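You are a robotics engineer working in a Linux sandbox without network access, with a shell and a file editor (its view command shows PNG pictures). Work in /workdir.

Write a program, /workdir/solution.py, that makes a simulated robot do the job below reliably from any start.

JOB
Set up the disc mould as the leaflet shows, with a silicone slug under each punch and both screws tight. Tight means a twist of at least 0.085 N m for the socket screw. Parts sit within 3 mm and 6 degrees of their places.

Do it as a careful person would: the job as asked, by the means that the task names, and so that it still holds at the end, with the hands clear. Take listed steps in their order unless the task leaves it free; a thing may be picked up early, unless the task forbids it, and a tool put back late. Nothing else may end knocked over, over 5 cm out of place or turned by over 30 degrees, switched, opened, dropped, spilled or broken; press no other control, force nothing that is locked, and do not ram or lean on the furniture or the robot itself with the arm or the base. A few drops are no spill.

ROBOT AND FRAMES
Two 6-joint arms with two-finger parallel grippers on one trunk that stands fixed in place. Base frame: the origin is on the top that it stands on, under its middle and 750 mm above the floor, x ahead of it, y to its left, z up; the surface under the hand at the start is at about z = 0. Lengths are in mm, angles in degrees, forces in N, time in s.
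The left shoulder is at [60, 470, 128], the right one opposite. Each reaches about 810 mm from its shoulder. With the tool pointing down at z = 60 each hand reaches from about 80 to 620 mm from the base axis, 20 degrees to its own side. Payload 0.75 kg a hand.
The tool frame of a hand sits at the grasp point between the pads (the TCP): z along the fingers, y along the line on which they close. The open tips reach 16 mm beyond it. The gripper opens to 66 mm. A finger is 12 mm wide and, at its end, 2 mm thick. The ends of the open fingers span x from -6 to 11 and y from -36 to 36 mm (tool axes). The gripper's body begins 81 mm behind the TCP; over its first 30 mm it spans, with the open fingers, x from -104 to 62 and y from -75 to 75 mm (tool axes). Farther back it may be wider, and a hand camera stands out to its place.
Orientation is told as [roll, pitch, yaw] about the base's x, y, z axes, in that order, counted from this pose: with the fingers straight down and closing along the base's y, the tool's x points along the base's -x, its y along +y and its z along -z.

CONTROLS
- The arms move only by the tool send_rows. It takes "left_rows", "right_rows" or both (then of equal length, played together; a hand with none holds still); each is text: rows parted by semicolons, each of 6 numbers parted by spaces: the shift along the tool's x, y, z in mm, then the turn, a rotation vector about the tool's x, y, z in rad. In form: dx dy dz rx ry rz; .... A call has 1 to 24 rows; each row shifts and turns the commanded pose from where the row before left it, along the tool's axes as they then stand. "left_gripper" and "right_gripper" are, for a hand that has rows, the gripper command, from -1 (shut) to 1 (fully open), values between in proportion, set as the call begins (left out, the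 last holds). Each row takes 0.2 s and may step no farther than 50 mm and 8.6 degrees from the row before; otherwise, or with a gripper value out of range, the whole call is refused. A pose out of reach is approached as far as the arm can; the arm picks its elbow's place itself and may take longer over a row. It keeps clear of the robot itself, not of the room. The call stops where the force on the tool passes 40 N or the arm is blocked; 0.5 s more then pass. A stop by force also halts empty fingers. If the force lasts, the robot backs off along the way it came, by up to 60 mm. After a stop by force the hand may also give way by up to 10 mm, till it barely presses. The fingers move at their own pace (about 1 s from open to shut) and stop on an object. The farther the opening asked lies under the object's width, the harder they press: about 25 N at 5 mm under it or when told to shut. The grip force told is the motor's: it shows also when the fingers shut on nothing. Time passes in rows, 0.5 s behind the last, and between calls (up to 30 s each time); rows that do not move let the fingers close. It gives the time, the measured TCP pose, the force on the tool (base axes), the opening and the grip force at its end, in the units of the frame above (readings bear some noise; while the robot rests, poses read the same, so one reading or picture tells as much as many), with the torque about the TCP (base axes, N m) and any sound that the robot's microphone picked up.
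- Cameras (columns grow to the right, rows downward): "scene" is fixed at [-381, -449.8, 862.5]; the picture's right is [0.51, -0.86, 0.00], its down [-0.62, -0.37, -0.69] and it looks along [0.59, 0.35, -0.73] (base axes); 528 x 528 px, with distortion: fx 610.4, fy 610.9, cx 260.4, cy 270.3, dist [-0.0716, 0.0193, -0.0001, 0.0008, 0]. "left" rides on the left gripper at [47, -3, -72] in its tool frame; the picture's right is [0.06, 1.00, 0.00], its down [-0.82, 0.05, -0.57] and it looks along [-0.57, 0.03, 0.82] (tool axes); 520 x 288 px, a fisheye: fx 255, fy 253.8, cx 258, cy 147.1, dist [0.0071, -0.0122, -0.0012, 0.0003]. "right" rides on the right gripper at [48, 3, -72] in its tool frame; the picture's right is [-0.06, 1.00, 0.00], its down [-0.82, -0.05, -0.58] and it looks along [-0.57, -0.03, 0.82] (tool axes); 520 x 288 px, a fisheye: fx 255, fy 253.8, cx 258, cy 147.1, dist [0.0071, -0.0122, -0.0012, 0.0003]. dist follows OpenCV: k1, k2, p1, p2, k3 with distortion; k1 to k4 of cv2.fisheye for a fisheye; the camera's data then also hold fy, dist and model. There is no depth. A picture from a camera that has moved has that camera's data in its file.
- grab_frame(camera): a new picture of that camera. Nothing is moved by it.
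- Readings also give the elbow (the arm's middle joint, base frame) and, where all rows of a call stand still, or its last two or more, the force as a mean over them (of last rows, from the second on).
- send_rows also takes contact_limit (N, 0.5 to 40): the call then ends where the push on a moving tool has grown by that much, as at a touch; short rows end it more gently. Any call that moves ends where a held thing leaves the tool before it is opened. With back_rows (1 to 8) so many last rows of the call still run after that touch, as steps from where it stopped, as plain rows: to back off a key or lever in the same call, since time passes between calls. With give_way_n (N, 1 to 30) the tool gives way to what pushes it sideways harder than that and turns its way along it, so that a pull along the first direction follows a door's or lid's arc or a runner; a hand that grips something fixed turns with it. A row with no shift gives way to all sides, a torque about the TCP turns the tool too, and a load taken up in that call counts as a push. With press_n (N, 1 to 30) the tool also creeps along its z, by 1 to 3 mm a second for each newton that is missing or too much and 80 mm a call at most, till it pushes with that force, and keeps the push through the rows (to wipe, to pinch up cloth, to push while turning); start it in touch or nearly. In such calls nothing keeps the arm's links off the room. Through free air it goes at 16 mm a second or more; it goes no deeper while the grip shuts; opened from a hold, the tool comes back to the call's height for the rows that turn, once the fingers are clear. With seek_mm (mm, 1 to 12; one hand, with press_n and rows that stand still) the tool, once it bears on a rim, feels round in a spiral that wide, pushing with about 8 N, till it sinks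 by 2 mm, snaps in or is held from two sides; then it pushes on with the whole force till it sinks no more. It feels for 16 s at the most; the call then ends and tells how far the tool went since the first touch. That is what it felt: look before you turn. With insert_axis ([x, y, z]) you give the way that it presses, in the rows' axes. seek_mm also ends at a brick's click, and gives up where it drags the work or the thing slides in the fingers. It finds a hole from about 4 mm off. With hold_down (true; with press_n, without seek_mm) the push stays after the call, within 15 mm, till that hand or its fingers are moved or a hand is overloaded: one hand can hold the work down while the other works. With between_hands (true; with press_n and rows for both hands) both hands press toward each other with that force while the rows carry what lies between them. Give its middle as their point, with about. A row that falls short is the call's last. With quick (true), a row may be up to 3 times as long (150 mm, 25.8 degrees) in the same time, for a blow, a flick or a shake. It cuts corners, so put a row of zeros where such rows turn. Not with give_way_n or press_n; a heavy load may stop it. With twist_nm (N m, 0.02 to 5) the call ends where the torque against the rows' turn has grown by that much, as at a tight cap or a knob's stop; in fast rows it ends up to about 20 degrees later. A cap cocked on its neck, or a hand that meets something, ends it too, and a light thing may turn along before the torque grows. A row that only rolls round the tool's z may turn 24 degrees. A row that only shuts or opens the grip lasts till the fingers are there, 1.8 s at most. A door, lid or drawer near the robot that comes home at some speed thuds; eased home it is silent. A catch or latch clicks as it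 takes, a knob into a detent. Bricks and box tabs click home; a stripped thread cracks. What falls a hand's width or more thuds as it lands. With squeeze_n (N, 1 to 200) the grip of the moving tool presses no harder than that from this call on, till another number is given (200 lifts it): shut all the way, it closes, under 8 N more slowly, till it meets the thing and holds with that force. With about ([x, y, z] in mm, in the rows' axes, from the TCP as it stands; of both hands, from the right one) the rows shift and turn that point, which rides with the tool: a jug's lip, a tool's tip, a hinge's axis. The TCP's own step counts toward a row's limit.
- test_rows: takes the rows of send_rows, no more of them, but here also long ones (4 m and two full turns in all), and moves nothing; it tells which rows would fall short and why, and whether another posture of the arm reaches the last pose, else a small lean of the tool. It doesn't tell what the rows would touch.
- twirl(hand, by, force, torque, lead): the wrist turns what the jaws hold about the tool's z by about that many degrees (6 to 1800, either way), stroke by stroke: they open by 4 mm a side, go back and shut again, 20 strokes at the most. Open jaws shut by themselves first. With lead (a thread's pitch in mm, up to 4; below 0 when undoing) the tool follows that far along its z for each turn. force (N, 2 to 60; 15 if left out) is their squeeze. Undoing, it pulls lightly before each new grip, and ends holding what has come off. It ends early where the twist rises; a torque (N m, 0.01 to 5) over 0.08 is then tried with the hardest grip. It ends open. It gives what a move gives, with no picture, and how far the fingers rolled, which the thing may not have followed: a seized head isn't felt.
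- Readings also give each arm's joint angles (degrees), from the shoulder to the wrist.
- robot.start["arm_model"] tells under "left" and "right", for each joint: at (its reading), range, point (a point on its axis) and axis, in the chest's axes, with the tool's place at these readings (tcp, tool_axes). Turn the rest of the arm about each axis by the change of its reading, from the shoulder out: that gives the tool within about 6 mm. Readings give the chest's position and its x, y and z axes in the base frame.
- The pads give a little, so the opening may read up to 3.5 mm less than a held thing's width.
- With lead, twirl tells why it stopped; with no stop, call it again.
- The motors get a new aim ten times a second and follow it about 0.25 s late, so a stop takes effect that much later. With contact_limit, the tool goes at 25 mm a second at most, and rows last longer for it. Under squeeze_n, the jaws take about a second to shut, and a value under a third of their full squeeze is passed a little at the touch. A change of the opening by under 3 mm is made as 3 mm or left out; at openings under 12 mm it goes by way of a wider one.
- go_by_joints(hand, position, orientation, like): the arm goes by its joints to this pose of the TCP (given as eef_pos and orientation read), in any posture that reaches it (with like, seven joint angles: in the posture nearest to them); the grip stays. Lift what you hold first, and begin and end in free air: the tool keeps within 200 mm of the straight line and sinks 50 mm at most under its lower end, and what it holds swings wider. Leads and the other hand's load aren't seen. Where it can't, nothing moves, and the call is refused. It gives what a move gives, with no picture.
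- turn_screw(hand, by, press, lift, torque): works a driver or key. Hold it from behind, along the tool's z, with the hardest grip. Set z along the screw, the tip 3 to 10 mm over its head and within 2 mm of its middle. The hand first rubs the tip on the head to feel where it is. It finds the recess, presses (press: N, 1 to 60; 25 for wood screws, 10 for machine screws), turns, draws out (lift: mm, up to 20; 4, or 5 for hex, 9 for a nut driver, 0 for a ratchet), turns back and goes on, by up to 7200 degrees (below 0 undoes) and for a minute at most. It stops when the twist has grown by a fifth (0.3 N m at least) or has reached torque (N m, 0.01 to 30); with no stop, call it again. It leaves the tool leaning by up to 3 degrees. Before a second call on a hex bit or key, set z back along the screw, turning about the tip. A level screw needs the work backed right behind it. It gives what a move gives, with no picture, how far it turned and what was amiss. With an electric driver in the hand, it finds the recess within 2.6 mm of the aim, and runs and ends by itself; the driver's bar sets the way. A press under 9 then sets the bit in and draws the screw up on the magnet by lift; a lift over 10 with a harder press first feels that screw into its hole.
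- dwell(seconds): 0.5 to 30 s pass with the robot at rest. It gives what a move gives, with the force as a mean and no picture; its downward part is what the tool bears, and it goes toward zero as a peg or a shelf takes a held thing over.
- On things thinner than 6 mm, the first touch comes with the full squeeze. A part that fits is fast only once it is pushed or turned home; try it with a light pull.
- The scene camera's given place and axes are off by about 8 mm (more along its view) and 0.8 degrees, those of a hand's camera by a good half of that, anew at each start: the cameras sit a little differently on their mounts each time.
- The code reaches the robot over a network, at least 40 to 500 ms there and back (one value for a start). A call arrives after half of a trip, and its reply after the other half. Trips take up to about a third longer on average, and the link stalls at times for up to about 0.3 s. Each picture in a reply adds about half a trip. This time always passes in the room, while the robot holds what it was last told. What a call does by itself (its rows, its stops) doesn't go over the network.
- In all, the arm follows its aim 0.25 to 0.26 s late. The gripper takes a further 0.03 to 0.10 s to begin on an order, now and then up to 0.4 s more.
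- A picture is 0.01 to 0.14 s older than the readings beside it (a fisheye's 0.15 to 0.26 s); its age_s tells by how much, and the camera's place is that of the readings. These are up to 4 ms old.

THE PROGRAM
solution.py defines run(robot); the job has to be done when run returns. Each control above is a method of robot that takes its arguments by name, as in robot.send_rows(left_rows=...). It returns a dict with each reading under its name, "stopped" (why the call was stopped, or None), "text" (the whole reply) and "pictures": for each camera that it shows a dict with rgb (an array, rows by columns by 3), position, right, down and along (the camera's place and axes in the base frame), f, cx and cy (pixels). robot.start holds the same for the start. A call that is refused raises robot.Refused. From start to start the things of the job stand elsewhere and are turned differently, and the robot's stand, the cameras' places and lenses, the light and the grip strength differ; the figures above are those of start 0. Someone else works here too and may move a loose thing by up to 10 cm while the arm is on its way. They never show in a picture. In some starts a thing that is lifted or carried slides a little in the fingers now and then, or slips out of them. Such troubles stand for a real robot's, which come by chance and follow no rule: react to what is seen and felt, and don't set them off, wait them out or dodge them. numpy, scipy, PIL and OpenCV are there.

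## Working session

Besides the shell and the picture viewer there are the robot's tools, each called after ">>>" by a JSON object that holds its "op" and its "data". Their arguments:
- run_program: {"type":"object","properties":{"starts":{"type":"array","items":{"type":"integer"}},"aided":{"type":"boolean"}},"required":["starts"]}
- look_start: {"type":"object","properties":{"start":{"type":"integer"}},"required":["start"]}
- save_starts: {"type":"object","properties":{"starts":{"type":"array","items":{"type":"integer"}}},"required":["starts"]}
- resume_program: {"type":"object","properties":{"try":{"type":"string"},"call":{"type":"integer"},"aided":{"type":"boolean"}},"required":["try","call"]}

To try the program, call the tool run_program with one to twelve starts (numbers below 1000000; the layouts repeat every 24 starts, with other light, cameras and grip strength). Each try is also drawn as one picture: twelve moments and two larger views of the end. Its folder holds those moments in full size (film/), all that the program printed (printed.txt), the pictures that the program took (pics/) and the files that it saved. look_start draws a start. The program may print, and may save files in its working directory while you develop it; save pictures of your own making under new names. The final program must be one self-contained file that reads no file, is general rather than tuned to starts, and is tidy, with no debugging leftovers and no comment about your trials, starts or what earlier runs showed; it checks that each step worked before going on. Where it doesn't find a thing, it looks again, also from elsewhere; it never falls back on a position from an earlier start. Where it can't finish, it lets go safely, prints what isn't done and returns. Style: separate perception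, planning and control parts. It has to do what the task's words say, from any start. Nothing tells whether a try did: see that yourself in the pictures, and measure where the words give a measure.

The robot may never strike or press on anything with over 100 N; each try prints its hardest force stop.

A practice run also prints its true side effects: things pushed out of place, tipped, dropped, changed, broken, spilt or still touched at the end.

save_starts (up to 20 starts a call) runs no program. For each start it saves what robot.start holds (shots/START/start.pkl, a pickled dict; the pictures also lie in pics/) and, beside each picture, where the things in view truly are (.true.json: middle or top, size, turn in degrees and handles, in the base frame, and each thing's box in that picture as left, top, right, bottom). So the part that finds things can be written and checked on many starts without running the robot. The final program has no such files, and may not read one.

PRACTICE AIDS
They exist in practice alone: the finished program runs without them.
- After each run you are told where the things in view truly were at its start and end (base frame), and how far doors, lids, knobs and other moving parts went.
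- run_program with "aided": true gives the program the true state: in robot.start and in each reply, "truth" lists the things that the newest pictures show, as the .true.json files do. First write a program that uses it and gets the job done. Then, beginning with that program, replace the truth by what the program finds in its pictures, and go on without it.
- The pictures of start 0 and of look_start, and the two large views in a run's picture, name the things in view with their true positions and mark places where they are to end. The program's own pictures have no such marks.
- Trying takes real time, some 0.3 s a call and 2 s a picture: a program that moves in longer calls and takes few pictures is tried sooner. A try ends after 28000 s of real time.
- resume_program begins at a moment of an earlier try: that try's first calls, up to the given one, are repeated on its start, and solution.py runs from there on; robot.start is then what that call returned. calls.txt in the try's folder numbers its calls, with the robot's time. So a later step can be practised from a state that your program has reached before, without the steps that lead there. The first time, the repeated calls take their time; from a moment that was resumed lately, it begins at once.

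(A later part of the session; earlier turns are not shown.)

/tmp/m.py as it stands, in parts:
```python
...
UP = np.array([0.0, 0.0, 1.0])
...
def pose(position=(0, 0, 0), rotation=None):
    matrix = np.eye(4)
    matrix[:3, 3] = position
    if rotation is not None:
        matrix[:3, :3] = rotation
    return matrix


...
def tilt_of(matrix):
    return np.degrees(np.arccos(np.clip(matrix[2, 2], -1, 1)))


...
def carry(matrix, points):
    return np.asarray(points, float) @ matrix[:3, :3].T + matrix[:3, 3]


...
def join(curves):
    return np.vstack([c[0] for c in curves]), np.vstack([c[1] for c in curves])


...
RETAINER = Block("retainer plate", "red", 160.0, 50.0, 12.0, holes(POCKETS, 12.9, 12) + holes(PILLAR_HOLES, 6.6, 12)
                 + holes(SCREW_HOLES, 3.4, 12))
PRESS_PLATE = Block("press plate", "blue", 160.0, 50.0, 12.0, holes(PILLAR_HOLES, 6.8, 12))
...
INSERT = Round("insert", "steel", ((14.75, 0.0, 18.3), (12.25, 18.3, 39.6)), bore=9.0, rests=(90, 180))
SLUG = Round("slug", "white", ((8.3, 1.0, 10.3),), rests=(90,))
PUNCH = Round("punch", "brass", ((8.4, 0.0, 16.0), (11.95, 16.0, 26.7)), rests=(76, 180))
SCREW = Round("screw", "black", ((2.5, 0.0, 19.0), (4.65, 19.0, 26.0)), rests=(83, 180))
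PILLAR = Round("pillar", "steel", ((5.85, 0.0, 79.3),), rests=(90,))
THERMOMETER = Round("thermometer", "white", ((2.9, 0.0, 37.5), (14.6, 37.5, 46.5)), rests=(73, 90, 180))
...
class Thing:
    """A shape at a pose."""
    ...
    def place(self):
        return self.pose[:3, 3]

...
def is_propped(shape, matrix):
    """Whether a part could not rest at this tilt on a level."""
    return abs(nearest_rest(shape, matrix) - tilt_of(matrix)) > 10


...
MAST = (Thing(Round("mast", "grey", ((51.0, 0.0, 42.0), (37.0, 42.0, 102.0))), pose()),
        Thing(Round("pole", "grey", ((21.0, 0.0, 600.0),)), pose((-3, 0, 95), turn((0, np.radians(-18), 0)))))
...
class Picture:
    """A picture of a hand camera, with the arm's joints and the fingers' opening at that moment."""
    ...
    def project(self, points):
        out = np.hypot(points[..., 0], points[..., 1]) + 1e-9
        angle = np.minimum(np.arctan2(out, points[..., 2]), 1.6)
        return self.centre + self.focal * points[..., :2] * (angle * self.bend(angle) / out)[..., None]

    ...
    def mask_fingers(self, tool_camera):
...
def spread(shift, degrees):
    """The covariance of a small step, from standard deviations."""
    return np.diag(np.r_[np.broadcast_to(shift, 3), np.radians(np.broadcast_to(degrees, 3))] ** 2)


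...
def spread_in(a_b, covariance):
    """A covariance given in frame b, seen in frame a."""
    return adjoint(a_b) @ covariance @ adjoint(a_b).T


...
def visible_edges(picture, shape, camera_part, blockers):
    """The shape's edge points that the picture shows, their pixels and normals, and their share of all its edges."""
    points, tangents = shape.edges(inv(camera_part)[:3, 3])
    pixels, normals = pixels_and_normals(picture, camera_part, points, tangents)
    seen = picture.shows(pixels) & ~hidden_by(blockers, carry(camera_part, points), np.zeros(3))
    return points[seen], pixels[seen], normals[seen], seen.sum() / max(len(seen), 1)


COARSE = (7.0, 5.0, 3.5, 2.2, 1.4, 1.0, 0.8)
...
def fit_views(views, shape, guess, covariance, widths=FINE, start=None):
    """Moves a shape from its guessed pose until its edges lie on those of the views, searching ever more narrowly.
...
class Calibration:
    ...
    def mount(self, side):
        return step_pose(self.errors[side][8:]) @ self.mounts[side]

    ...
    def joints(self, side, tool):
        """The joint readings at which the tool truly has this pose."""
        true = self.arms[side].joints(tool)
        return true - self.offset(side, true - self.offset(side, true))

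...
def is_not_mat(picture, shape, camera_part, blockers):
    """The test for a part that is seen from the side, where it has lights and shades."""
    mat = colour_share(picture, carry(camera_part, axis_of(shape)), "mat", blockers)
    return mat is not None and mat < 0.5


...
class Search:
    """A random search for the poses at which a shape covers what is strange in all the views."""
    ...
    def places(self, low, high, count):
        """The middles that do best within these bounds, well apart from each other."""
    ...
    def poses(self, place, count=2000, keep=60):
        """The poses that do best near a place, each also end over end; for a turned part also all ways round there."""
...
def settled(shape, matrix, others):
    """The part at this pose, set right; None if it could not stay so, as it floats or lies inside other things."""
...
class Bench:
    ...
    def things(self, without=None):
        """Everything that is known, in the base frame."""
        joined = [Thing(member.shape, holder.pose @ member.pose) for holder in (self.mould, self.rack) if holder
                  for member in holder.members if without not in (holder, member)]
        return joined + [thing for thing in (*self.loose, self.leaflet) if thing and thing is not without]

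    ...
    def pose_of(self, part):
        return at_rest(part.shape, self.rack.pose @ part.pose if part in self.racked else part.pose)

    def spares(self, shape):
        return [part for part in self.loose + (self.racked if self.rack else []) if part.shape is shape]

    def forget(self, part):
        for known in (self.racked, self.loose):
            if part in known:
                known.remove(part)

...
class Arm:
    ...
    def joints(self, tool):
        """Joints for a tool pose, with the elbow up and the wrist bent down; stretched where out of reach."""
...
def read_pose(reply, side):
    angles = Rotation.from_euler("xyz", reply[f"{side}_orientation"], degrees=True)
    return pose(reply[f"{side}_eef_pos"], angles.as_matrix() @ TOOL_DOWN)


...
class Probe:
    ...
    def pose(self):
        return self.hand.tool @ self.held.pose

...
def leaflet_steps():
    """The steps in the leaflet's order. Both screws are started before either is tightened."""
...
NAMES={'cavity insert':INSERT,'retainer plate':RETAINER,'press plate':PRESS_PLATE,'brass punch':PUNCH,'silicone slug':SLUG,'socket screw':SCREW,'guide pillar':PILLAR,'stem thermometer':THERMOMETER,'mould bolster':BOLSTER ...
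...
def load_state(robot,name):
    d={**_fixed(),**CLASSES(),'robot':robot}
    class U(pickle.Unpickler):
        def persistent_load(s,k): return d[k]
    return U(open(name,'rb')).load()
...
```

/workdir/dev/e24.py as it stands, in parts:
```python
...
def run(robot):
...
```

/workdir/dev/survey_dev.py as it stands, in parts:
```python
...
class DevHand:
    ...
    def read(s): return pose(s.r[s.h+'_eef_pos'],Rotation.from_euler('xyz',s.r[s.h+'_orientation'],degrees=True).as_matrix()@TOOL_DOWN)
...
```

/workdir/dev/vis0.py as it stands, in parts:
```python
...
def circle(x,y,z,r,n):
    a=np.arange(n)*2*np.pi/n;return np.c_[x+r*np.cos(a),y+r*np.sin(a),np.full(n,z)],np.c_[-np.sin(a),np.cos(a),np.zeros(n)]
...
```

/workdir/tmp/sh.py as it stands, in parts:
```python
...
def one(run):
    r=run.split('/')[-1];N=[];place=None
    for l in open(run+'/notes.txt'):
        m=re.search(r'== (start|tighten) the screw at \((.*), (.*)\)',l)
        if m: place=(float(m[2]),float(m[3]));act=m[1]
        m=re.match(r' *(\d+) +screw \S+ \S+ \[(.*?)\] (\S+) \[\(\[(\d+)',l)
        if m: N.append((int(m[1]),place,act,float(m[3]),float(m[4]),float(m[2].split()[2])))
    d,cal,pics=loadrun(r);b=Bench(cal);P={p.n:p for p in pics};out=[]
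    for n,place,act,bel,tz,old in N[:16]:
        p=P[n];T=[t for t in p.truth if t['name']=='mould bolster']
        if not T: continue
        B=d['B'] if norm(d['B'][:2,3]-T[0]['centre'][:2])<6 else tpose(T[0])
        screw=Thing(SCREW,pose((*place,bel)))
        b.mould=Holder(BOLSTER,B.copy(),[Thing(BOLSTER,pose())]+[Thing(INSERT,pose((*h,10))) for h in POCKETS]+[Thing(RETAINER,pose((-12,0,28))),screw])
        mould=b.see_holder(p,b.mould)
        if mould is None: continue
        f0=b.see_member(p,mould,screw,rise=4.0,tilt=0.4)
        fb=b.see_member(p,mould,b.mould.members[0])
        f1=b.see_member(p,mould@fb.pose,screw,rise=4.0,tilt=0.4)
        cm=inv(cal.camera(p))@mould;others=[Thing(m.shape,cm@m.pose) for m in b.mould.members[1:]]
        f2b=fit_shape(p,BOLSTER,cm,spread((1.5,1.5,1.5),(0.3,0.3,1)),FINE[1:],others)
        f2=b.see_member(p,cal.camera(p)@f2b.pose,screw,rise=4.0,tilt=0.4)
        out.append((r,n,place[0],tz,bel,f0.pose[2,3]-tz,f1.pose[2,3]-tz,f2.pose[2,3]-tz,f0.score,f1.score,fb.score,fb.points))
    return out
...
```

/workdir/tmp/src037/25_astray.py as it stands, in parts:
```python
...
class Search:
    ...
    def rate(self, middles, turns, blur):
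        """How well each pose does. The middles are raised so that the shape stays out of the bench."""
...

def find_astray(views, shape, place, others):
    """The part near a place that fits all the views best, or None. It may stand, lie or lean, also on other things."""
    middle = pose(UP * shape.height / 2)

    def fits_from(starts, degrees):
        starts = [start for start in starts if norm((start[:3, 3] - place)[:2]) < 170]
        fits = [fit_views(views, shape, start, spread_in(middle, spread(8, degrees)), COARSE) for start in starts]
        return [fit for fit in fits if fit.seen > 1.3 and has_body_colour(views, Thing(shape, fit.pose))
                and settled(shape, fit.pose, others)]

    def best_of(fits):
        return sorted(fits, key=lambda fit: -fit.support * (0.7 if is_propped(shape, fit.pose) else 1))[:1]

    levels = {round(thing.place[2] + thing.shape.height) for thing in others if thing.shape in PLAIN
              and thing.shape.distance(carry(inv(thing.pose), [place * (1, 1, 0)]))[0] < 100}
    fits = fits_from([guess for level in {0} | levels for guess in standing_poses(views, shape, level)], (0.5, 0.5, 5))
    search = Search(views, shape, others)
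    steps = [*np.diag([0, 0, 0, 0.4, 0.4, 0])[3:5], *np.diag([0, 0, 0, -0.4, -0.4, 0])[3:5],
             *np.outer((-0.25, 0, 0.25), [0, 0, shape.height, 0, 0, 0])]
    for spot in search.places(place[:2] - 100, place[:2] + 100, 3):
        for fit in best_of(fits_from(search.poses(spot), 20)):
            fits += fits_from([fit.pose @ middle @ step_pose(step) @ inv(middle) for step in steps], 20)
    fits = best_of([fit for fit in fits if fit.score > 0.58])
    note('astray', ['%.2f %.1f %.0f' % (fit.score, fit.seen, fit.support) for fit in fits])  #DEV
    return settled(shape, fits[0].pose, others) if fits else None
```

```bash
cd /workdir && ls -t runs/038_start75/*.pkl | head -30 | tr '\n' ' '; cat > tmp/as.py <<'EOF'
# usage: as.py RUN state a b shape x y : find_astray on logged pictures
import sys,types,pickle,numpy as np,os
os.system('cd /workdir; cat src/[0-8]*.py dev/devlib.py > /tmp/m.py')
M=types.ModuleType('solution');sys.modules['solution']=M;exec(compile(open('/tmp/m.py').read(),'/tmp/m.py','exec'),M.__dict__)
globals().update({k:v for k,v in M.__dict__.items() if not k.startswith('__')})
def setup(run,state,a,b):
    d=pickle.load(open('/workdir/runs/%s/log.pkl'%run,'rb'));job=load_state(None,'/workdir/runs/%s/state%d.pkl'%(run,state));cal=job.bench.calibration;P=[]
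    for e in d['log']:
        if e['kind']=='pic' and a<=e['n']<=b:
            h=e['h'];p=Picture(e['pic'],h,cal.arms[h].joints(read_pose(e['r'],h)),e['r'][h+'_finger_gap']);p.mask_fingers(cal.mount(h));p.raw=e['pic']['rgb'];p.truth=e['truth'];P.append(p)
    return job,P
EOF
cat > tmp/as1.py <<'EOF'
exec(open('/workdir/tmp/as.py').read())
job,P=setup('038_start75',3,172,188);b=job.bench
b.loose=[t for t in b.loose if t.shape is not INSERT]
print([t for t in P[0].truth if 'insert' in t['name']][:3])
views=b.views(P,[]);others=[*b.things(),*MAST];S=Search(views,INSERT,others);place=np.array([31,113,67.])
spots=S.places(place[:2]-100,place[:2]+100,3);print(spots)
middle=pose(UP*INSERT.height/2)
for spot in spots[:1]:
    F=[fit_views(views,INSERT,s,spread_in(middle,spread(8,20)),COARSE) for s in S.poses(spot)]
    for f in sorted(F,key=lambda f:-f.support)[:8]: print('%.2f %.1f %.0f'%(f.score,f.seen,f.support),Thing(INSERT,f.pose).middle,round(tilt_of(f.pose)),settled(INSERT,f.pose,others) is not None)
f=max(F,key=lambda f:f.support);ims=[]
for v,m in zip(views,S.maps):
    im=cv2.resize(v.picture.raw[...,::-1].copy(),None,fx=3,fy=3,interpolation=2);cp=inv(v.camera)@f.pose
    for u in visible_edges(v.picture,INSERT,cp,v.blockers)[1]: cv2.circle(im,(int(u[0]*3+1),int(u[1]*3+1)),1,(0,0,255),-1)
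    c=v.picture.project(carry(cp,[[0,0,20]]))[0];ims.append(cv2.getRectSubPix(im,(360,360),(float(c[0]*3),float(c[1]*3))))
cv2.imwrite('/workdir/tmp/v.png',np.hstack(ims))
EOF
python tmp/as1.py
```

```text
runs/038_start75/log.pkl runs/038_start75/state20.pkl runs/038_start75/state19.pkl runs/038_start75/state18.pkl runs/038_start75/state17.pkl runs/038_start75/state16.pkl runs/038_start75/state15.pkl runs/038_start75/state14.pkl runs/038_start75/state13.pkl runs/038_start75/state12.pkl runs/038_start75/state11.pkl runs/038_start75/state10.pkl runs/038_start75/state9.pkl runs/038_start75/state8.pkl runs/038_start75/state7.pkl runs/038_start75/state6.pkl runs/038_start75/state5.pkl runs/038_start75/state4.pkl runs/038_start75/state3.pkl runs/038_start75/state2.pkl runs/038_start75/state1.pkl runs/038_start75/state0.pkl [{'name': 'cavity insert', 'centre': [-7.0, 103.0, 15.0], 'size': [30.0, 30.0, 40.0], 'yaw': -73.0, 'tilt': 90, 'foot_top_z': [0.0, 30.0]}, {'name': 'cavity insert', 'centre': [157.0, -82.0, 30.0], 'size': [30.0, 30.0, 40.0], 'yaw': -64.0, 'tilt': 0, 'foot_top_z': [10.0, 50.0]}, {'name': 'cavity insert', 'centre': [150.0, -47.0, 30.0], 'size': [30.0, 30.0, 40.0], 'yaw': -82.0, 'tilt': 0, 'foot_top_z': [10.0, 50.0]}]
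[array([ -7.76, 103.79,  22.45]), array([-43.42,  98.42,  13.91]), array([-66.75,  18.99,  12.18])]
0.52 4.0 34 [ -3.42 102.95  15.5 ] 91 True
0.51 4.0 33 [ -3.38 102.98  15.55] 91 True
0.51 4.0 33 [ -3.54 102.86  15.37] 91 True
0.51 4.0 32 [ -3.45 102.96  15.52] 91 True
0.51 4.0 32 [ -3.5  102.94  15.5 ] 91 True
0.51 4.0 32 [ -3.55 102.85  15.37] 90 True
0.51 4.0 31 [ -3.45 102.95  15.53] 91 True
0.51 4.0 30 [ -3.35 102.99  15.52] 91 True
```

View /workdir/tmp/v.png

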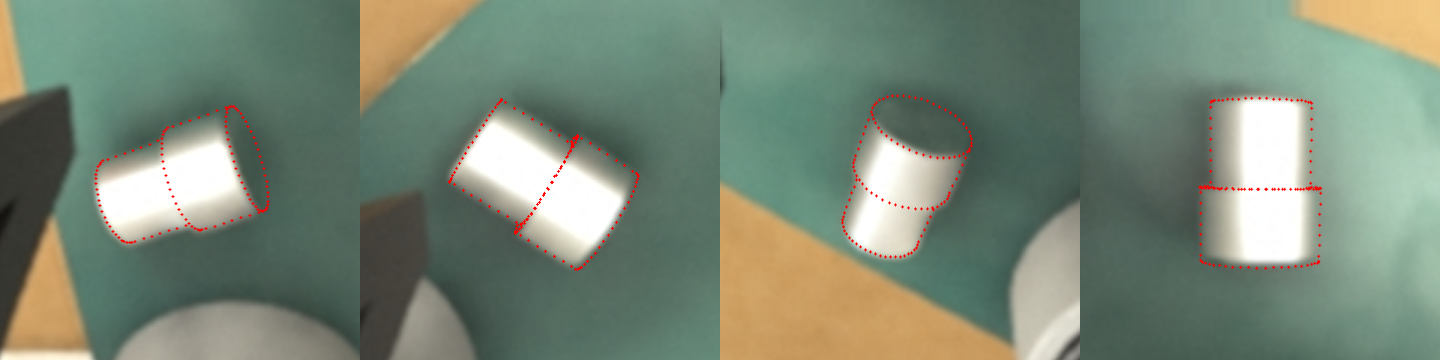

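```bash
cd /workdir && grep -c " near " runs/03[2-8]_*/notes.txt | grep -v ":0" | tr '\n' ' ' | sed 's/runs\///g; s/\/notes.txt//g'; cat > tmp/as2.py <<'EOF'
exec(open('/workdir/tmp/as.py').read())
import glob,re,inspect
from multiprocessing import Pool
src=open('/workdir/src/25_astray.py').read();src=src[src.index('def find_astray'):]
src=src[:src.index("    fits = best_of([fit for fit in fits if fit.score")]+"    return search, best_of([f for f in fits if f.score>0.58]), best_of([f for f in fits if f.score>0.45])\n"
exec(src,M.__dict__)
SH={s.name:s for s in (INSERT,SLUG,PUNCH,SCREW,PILLAR,THERMOMETER,RETAINER,PRESS_PLATE)}
def one(run):
    d=pickle.load(open(run+'/log.pkl','rb'));out=[];took=None;k=0;S=[str(s) for s in leaflet_steps()];seen=0
    for l in open(run+'/notes.txt'):
        m=re.match(r' *(\d+) == (.*?) ?(recover)?$',l.rstrip())
        if m and m[2] in S: k=S.index(m[2])
        m=re.match(r' *\d+ +take (.*?) (left|right).*\[(.*)\]',l)
        if m: took=np.array(m[3].split(),float)
        m=re.match(r' *(\d+) near (.*?) \[(.*?)\] (\d)',l)
        if not m or int(m[4])<2: continue
        n,shape,place,c=int(m[1]),SH[m[2]],np.array(m[3].split(),float),int(m[4]);seen+=1
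        if seen>9: break
        fs=[f for f in glob.glob(run+'/state%d_*.pkl'%k) if int(f.split('_')[-1][:-4])<=n]
        f=max(fs,key=lambda f:int(f.split('_')[-1][:-4])) if fs else run+'/state%d.pkl'%k
        try: job=load_state(None,f)
        except Exception as e: continue
        b=job.bench;cal=b.calibration;P=[]
        for e in [e for e in d['log'] if e['kind']=='pic' and e['n']<=n][-c:]:
            h=e['h'];p=Picture(e['pic'],h,cal.arms[h].joints(read_pose(e['r'],h)),e['r'][h+'_finger_gap']);p.mask_fingers(cal.mount(h));p.truth=e['truth'];P.append(p)
        for t in b.spares(shape):
            if took is not None and norm((b.pose_of(t)[:3,3]-took)[:2])<12: b.forget(t)
        keys=b.keys if shape is SCREW else [];views=b.views(P,keys);others=[*b.things(),*MAST,*keys]
        search,hi,lo=M.find_astray(views,shape,place,others)
        T=[np.array(t['centre']) for p in P for t in p.truth or [] if NAMES.get(t['name']) is shape]
        T=[c for c in T if not any(o.shape is shape and norm(o.middle-c)<9 for o in others)]
        s='%s %4d %-6s there %3.0f'%(run[-11:].replace('start',''),n,shape.name[:6],min([norm((c-place)[:2]) for c in T]+[999]))
        for fit in (hi or lo):
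            th=Thing(shape,fit.pose);r=search.rate(th.middle[None].copy(),Rotation.from_matrix(fit.pose[None,:3,:3]),1.5)[0]/len(views)
            nm=np.mean([is_not_mat(v.picture,shape,inv(v.camera)@fit.pose,v.blockers) for v in views])
            s+=' %s %.2f %.1f %3.0f rate %.2f nm %.1f prop %d miss %.0f'%('hi' if hi else 'LO',fit.score,fit.seen,fit.support,r,nm,is_propped(shape,fit.pose),min([norm(c-th.middle) for c in T]+[999]))
        out.append(s)
    return out
runs=[r for r in sorted(glob.glob('/workdir/runs/03[3478]_start*')) if ' near ' in open(r+'/notes.txt').read()]
with open('/workdir/tmp/as2.txt','w') as f:
    for o in Pool(2).imap(one,runs): f.write(''.join(s+'\n' for s in o));f.flush()
EOF
(nohup python tmp/as2.py > tmp/as2.err 2>&1 &); sleep 420; cat tmp/as2.err; wc -l tmp/as2.txt; pgrep -f as2.py | wc -l
```

```text
034_start43:2 034_start44:2 034_start47:1 034_start48:1 034_start49:1 037_start53:3 037_start56:1 037_start58:1 037_start62:3 037_start63:1 037_start64:1 038_start67:1 038_start72:7 038_start73:1 038_start74:1 038_start75:12 33 tmp/as2.txt
0
```

```bash
cd /workdir; cat tmp/as2.txt; wc -l src/*.py; cat build.sh
```

```text
034_43  141 insert there  76 hi 0.74 3.0 165 rate 0.80 nm 0.5 prop 0 miss 2
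034_43  251 retain there  55 hi 0.88 3.1 418 rate 0.77 nm 0.2 prop 0 miss 3
034_44 1040 punch  there  72
034_44 1077 punch  there   5 hi 0.63 4.0  77 rate 0.98 nm 1.0 prop 0 miss 4
034_47  820 slug   there   4 hi 0.86 3.0  60 rate 0.99 nm 1.0 prop 0 miss 1
034_48  143 insert there  56 hi 0.83 3.7 270 rate 0.88 nm 0.5 prop 0 miss 1
034_49  317 screw  there  85 hi 0.82 3.7  80 rate 0.85 nm 1.0 prop 0 miss 7
037_53  151 insert there   4 hi 0.77 4.0 242 rate 0.95 nm 1.0 prop 0 miss 3
037_53 1654 pillar there 411
037_53 1672 pillar there  81 hi 0.62 3.0  49 rate 0.76 nm 1.0 prop 0 miss 4
037_56  237 insert there  67 hi 0.78 3.6 226 rate 0.83 nm 0.8 prop 0 miss 2
037_58  237 retain there  20 hi 0.94 3.7 565 rate 0.93 nm 0.2 prop 0 miss 4
037_62  218 insert there   4 hi 0.77 4.0 243 rate 0.96 nm 1.0 prop 0 miss 4
037_62  290 retain there   3 hi 0.89 3.8 522 rate 0.95 nm 0.2 prop 0 miss 3
037_62  322 retain there   4 hi 0.89 3.8 529 rate 0.94 nm 0.2 prop 0 miss 3
037_63  970 punch  there  25 hi 0.71 4.0 119 rate 0.98 nm 1.0 prop 0 miss 5
037_64  944 punch  there  67 hi 0.73 3.3 119 rate 0.83 nm 1.0 prop 0 miss 3
038_67  144 insert there  93 hi 0.82 1.6 115 rate 0.46 nm 0.5 prop 0 miss 2
038_72  158 insert there  97 LO 0.57 2.5  37 rate 0.63 nm 0.8 prop 0 miss 1
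038_72  987 punch  there  99
038_72 1106 punch  there   3 LO 0.54 4.0  44 rate 0.98 nm 1.0 prop 0 miss 2
038_72 1141 punch  there 318
038_72 1154 punch  there  80 hi 0.63 2.7  52 rate 0.72 nm 0.8 prop 0 miss 2
038_74  181 insert there  90 hi 0.76 2.8 167 rate 0.78 nm 0.5 prop 0 miss 9
038_75  188 insert there  39 LO 0.52 4.0  34 rate 0.93 nm 1.0 prop 0 miss 4
038_75  225 insert there 514
038_75  238 insert there 498
038_75  278 insert there 455
038_75  291 insert there 425
038_75  327 insert there  28 LO 0.56 4.0  68 rate 0.96 nm 1.0 prop 0 miss 4
038_75  341 insert there 421
038_75  395 insert there 264
038_75  409 insert there 516
   102 src/00_head.py
   313 src/10_shapes.py
   200 src/20_picture.py
   115 src/22_calib.py
   150 src/24_find.py
   148 src/25_astray.py
   360 src/26_bench.py
    90 src/30_kin.py
    92 src/32_plan.py
   318 src/34_grasp.py
   181 src/50_hand.py
   163 src/52_insert.py
   448 src/60_fitter.py
   151 src/70_job.py
    13 src/90_run.py
  2844 total
#!/bin/bash
# usage: build.sh [dev script]  -> solution.py
cd /workdir
if [ -n "$1" ]; then cat src/[0-8]*.py dev/devlib.py "$1" > solution.py; else cat src/*.py | grep -v '#DEV$' > solution.py; fi
python -m py_compile solution.py && wc -l solution.py
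```

```bash
cd /workdir; cat src/25_astray.py; cat tmp/as2.py
```

```text
# ======================================================================================================
# Perception: finding a part that has been dropped, in whatever pose
# ======================================================================================================

PLAIN = (BOLSTER, RETAINER, PRESS_PLATE, RACK)   # things against which a part shows
UNSEEN = 0.3   # the strangeness of a pixel that tells nothing


def mat_region(picture):
    """The pixels within the outline of the mat."""
    mat = cv2.erode((has_colour(picture.rgb, "mat") * picture.clear).astype(np.uint8), np.ones((11, 11)))
    return cv2.fillConvexPoly(mat, cv2.convexHull(cv2.findNonZero(mat)), 1) if mat.any() else mat


def strangeness(view, shape):
    """For each pixel, from 0 to 1: whether it may show a part of this shape that is not among the known things."""
    picture = view.picture
    rows, columns = picture.lens.shape
    rays = 700 * picture.rays(np.dstack(np.meshgrid(np.arange(columns), np.arange(rows))).reshape(-1, 2).astype(float))

    def covered(things, swell):
        return hidden_by(things, rays, np.zeros(3), swell).reshape(rows, columns)

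    plain = [thing for thing in view.blockers if thing.shape in PLAIN]
    blind = (picture.clear * mat_region(picture) == 0) | covered([t for t in view.blockers if t not in plain], 2.5)
    if isinstance(shape, Block):
        return np.where(blind, UNSEEN, has_colour(picture.rgb, shape.colour)).astype(np.float32)
    known = blind.astype(np.uint8)
    for thing in plain:
        known |= covered([thing], 2.5) & ~covered([thing], -2.5)
        for pixel in visible_edges(picture, thing.shape, thing.pose, ())[1]:
            cv2.circle(known, tuple(map(int, np.round(pixel))), 4, 1, -1)
    slope = sum((cv2.Sobel(picture.rgb, -1, *order, scale=0.125) ** 2).sum(2) for order in ((0, 1), (1, 0)))
    grain = max(6.0 ** 2, 16 * np.median(slope[~blind])) if not blind.all() else 1.0
    edges = np.clip(2 * slope / (slope + grain) - 0.6, 0, 1) * (cv2.dilate(known, np.ones((3, 3))) == 0)
    across = int(1.5 * shape.radius * picture.focal[0] / view.camera[2, 3]) | 1
    filled = cv2.morphologyEx(edges, cv2.MORPH_CLOSE, cv2.getStructuringElement(cv2.MORPH_ELLIPSE, (across, across)))
    return np.maximum(filled, UNSEEN * known).astype(np.float32)


class Search:
    """A random search for the poses at which a shape covers what is strange in all the views."""

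    def __init__(self, views, shape, others):
        self.views, self.shape, self.others = views, shape, others
        self.maps = [strangeness(view, shape) for view in views]
        self.random = np.random.default_rng(0)
        skin = shape.skin() - UP * shape.height / 2
        self.body = 0.9 * skin[np.linspace(0, len(skin) - 1, 30).astype(int)]

    def rate(self, middles, turns, blur):
        """How well each pose does. The middles are raised so that the shape stays out of the bench."""
        offsets = self.body @ turns.as_matrix().transpose(0, 2, 1)
        middles[:, 2] = np.maximum(middles[:, 2], -offsets[..., 2].min(1) / 0.9)
        total = -9.0 * (gaps_to(self.others, middles) == 0)
        for view, strange in zip(self.views, self.maps):
            pixels = view.picture.project(carry(inv(view.camera), middles[:, None] + offsets))
            total = total + np.log(view.picture.sample(pixels, cv2.GaussianBlur(strange, (0, 0), blur)).mean(1) + 0.1)
        return total - len(self.views) * (np.log(UNSEEN + 0.1) + 0.002 * middles[:, 2])

    def places(self, low, high, count):
        """The middles that do best within these bounds, well apart from each other."""
        middles = np.vstack([self.random.uniform((*low, -40), (*high, 85), (20000, 3))
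                             for _ in range(int(np.prod(high - low) / 200 ** 2) + 1)])
        rates = np.hstack([self.rate(part, Rotation.random(len(part), random_state=self.random), 3.0)
                           for part in np.split(middles, len(middles) // 10000)])
        places = []
        while len(places) < count and rates.max() > -0.2:
            places.append(middles[rates.argmax()])
            rates[norm((middles - places[-1])[:, :2], axis=1) < 35] = -np.inf
        return places

    def poses(self, place, count=2000, keep=60):
        """The poses that do best near a place, each also end over end; for a turned part also all ways round there."""
        size = norm(self.body, axis=1).max()
        middles = place + self.random.normal(0, 5 + size / 4, (count, 3))
        turns = Rotation.random(count, random_state=self.random)
        for scatter in (6.0, 4.0, 3.0, 2.0, 1.5, 1.0):
            best = np.resize(np.argsort(-self.rate(middles, turns, scatter / 2 + 1))[:keep], count)
            noise = self.random.normal(0, scatter, (2, count, 3)) * (np.arange(count) >= keep)[:, None]
            middles, turns = middles[best] + noise[0], Rotation.from_rotvec(noise[1] / size) * turns[best]
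        flips = [pose(rotation=turn((angle, 0, 0))) @ pose(-UP * self.shape.height / 2) for angle in (0, np.pi)]
        poses = [pose(middles[k], turns[k].as_matrix()) @ flip for k in range(0, keep, keep // 6) for flip in flips]
        ways = [(yaw, tilt) for tilt, step in ((18, 72), (54, 40), (88, 30), (126, 45), (165, 120)) for yaw in range(0, 360, step)]
        return poses + [tilted(self.shape, middles[0], *way) for way in ways if self.shape.rests]


def standing_poses(views, shape, level):
    """The poses at which single views show the top of a shape that stands at this level."""
    cell = 2.5 if isinstance(shape, Block) else 1.0
    return [guess for view in views
            for guess in Overhead(view.picture, view.camera, level + shape.height, cell).matches(shape, 5)
            if has_its_colour(view.picture, shape, inv(view.camera) @ guess, view.blockers)]


def gaps_to(things, points):
    return np.min([thing.shape.distance(carry(inv(thing.pose), points)) for thing in things], axis=0)


def settled(shape, matrix, others):
    """The part at this pose, set right; None if it could not stay so, as it floats or lies inside other things."""
    middle = UP * shape.height / 2
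    if isinstance(shape, Round) and len(shape.steps) == 1 and tilt_of(matrix) > 100:
        matrix = matrix @ pose(2 * middle, turn((np.pi, 0, 0)))
    part, low, skin = Thing(shape, at_rest(shape, matrix)), Thing(shape, on_bench(shape, matrix)), shape.skin() - middle
    core = carry(matrix, middle + skin - np.clip(skin, -4, 4))
    if core[:, 2].min() < -1 or gaps_to(others, core).min() == 0:
        return None
    if not is_propped(shape, matrix) and norm(low.middle - part.middle) < 4:
        return low
    return part if gaps_to(others, carry(matrix, middle + skin)).min() < 7 else None


def has_body_colour(views, part):
    """Whether a small part has its colour all along. Steel mirrors what is around it, and is not tested."""
    colour = {SCREW: "dark", SLUG: "white", PUNCH: "brass"}.get(part.shape)
    shares = [colour_share(view.picture, carry(inv(view.camera) @ part.pose, axis_of(part.shape)), colour, view.blockers)
              for view in views if colour]
    return not colour or np.mean([share for share in shares if share is not None] or [0]) > 0.5


def find_astray(views, shape, place, others):
    """The part near a place that fits all the views best, or None. It may stand, lie or lean, also on other things."""
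    middle = pose(UP * shape.height / 2)

    def fits_from(starts, degrees):
        starts = [start for start in starts if norm((start[:3, 3] - place)[:2]) < 170]
        fits = [fit_views(views, shape, start, spread_in(middle, spread(8, degrees)), COARSE) for start in starts]
        return [fit for fit in fits if fit.seen > 1.3 and has_body_colour(views, Thing(shape, fit.pose))
                and settled(shape, fit.pose, others)]

    def best_of(fits):
        return sorted(fits, key=lambda fit: -fit.support * (0.7 if is_propped(shape, fit.pose) else 1))[:1]

    levels = {round(thing.place[2] + thing.shape.height) for thing in others if thing.shape in PLAIN
              and thing.shape.distance(carry(inv(thing.pose), [place * (1, 1, 0)]))[0] < 100}
    fits = fits_from([guess for level in {0} | levels for guess in standing_poses(views, shape, level)], (0.5, 0.5, 5))
    search = Search(views, shape, others)
    steps = [*np.diag([0, 0, 0, 0.4, 0.4, 0])[3:5], *np.diag([0, 0, 0, -0.4, -0.4, 0])[3:5],
             *np.outer((-0.25, 0, 0.25), [0, 0, shape.height, 0, 0, 0])]
    for spot in search.places(place[:2] - 100, place[:2] + 100, 3):
        for fit in best_of(fits_from(search.poses(spot), 20)):
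            fits += fits_from([fit.pose @ middle @ step_pose(step) @ inv(middle) for step in steps], 20)
    fits = best_of([fit for fit in fits if fit.score > 0.58])
    note('astray', ['%.2f %.1f %.0f' % (fit.score, fit.seen, fit.support) for fit in fits])  #DEV
    return settled(shape, fits[0].pose, others) if fits else None
exec(open('/workdir/tmp/as.py').read())
import glob,re,inspect
from multiprocessing import Pool
src=open('/workdir/src/25_astray.py').read();src=src[src.index('def find_astray'):]
src=src[:src.index("    fits = best_of([fit for fit in fits if fit.score")]+"    return search, best_of([f for f in fits if f.score>0.58]), best_of([f for f in fits if f.score>0.45])\n"
exec(src,M.__dict__)
SH={s.name:s for s in (INSERT,SLUG,PUNCH,SCREW,PILLAR,THERMOMETER,RETAINER,PRESS_PLATE)}
def one(run):
    d=pickle.load(open(run+'/log.pkl','rb'));out=[];took=None;k=0;S=[str(s) for s in leaflet_steps()];seen=0
    for l in open(run+'/notes.txt'):
        m=re.match(r' *(\d+) == (.*?) ?(recover)?$',l.rstrip())
        if m and m[2] in S: k=S.index(m[2])
        m=re.match(r' *\d+ +take (.*?) (left|right).*\[(.*)\]',l)
        if m: took=np.array(m[3].split(),float)
        m=re.match(r' *(\d+) near (.*?) \[(.*?)\] (\d)',l)
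        if not m or int(m[4])<2: continue
        n,shape,place,c=int(m[1]),SH[m[2]],np.array(m[3].split(),float),int(m[4]);seen+=1
        if seen>9: break
        fs=[f for f in glob.glob(run+'/state%d_*.pkl'%k) if int(f.split('_')[-1][:-4])<=n]
        f=max(fs,key=lambda f:int(f.split('_')[-1][:-4])) if fs else run+'/state%d.pkl'%k
        try: job=load_state(None,f)
        except Exception as e: continue
        b=job.bench;cal=b.calibration;P=[]
        for e in [e for e in d['log'] if e['kind']=='pic' and e['n']<=n][-c:]:
            h=e['h'];p=Picture(e['pic'],h,cal.arms[h].joints(read_pose(e['r'],h)),e['r'][h+'_finger_gap']);p.mask_fingers(cal.mount(h));p.truth=e['truth'];P.append(p)
        for t in b.spares(shape):
            if took is not None and norm((b.pose_of(t)[:3,3]-took)[:2])<12: b.forget(t)
        keys=b.keys if shape is SCREW else [];views=b.views(P,keys);others=[*b.things(),*MAST,*keys]
        search,hi,lo=M.find_astray(views,shape,place,others)
        T=[np.array(t['centre']) for p in P for t in p.truth or [] if NAMES.get(t['name']) is shape]
        T=[c for c in T if not any(o.shape is shape and norm(o.middle-c)<9 for o in others)]
        s='%s %4d %-6s there %3.0f'%(run[-11:].replace('start',''),n,shape.name[:6],min([norm((c-place)[:2]) for c in T]+[999]))
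        for fit in (hi or lo):
            th=Thing(shape,fit.pose);r=search.rate(th.middle[None].copy(),Rotation.from_matrix(fit.pose[None,:3,:3]),1.5)[0]/len(views)
            nm=np.mean([is_not_mat(v.picture,shape,inv(v.camera)@fit.pose,v.blockers) for v in views])
            s+=' %s %.2f %.1f %3.0f rate %.2f nm %.1f prop %d miss %.0f'%('hi' if hi else 'LO',fit.score,fit.seen,fit.support,r,nm,is_propped(shape,fit.pose),min([norm(c-th.middle) for c in T]+[999]))
        out.append(s)
    return out
runs=[r for r in sorted(glob.glob('/workdir/runs/03[3478]_start*')) if ' near ' in open(r+'/notes.txt').read()]
with open('/workdir/tmp/as2.txt','w') as f:
    for o in Pool(2).imap(one,runs): f.write(''.join(s+'\n' for s in o));f.flush()
```

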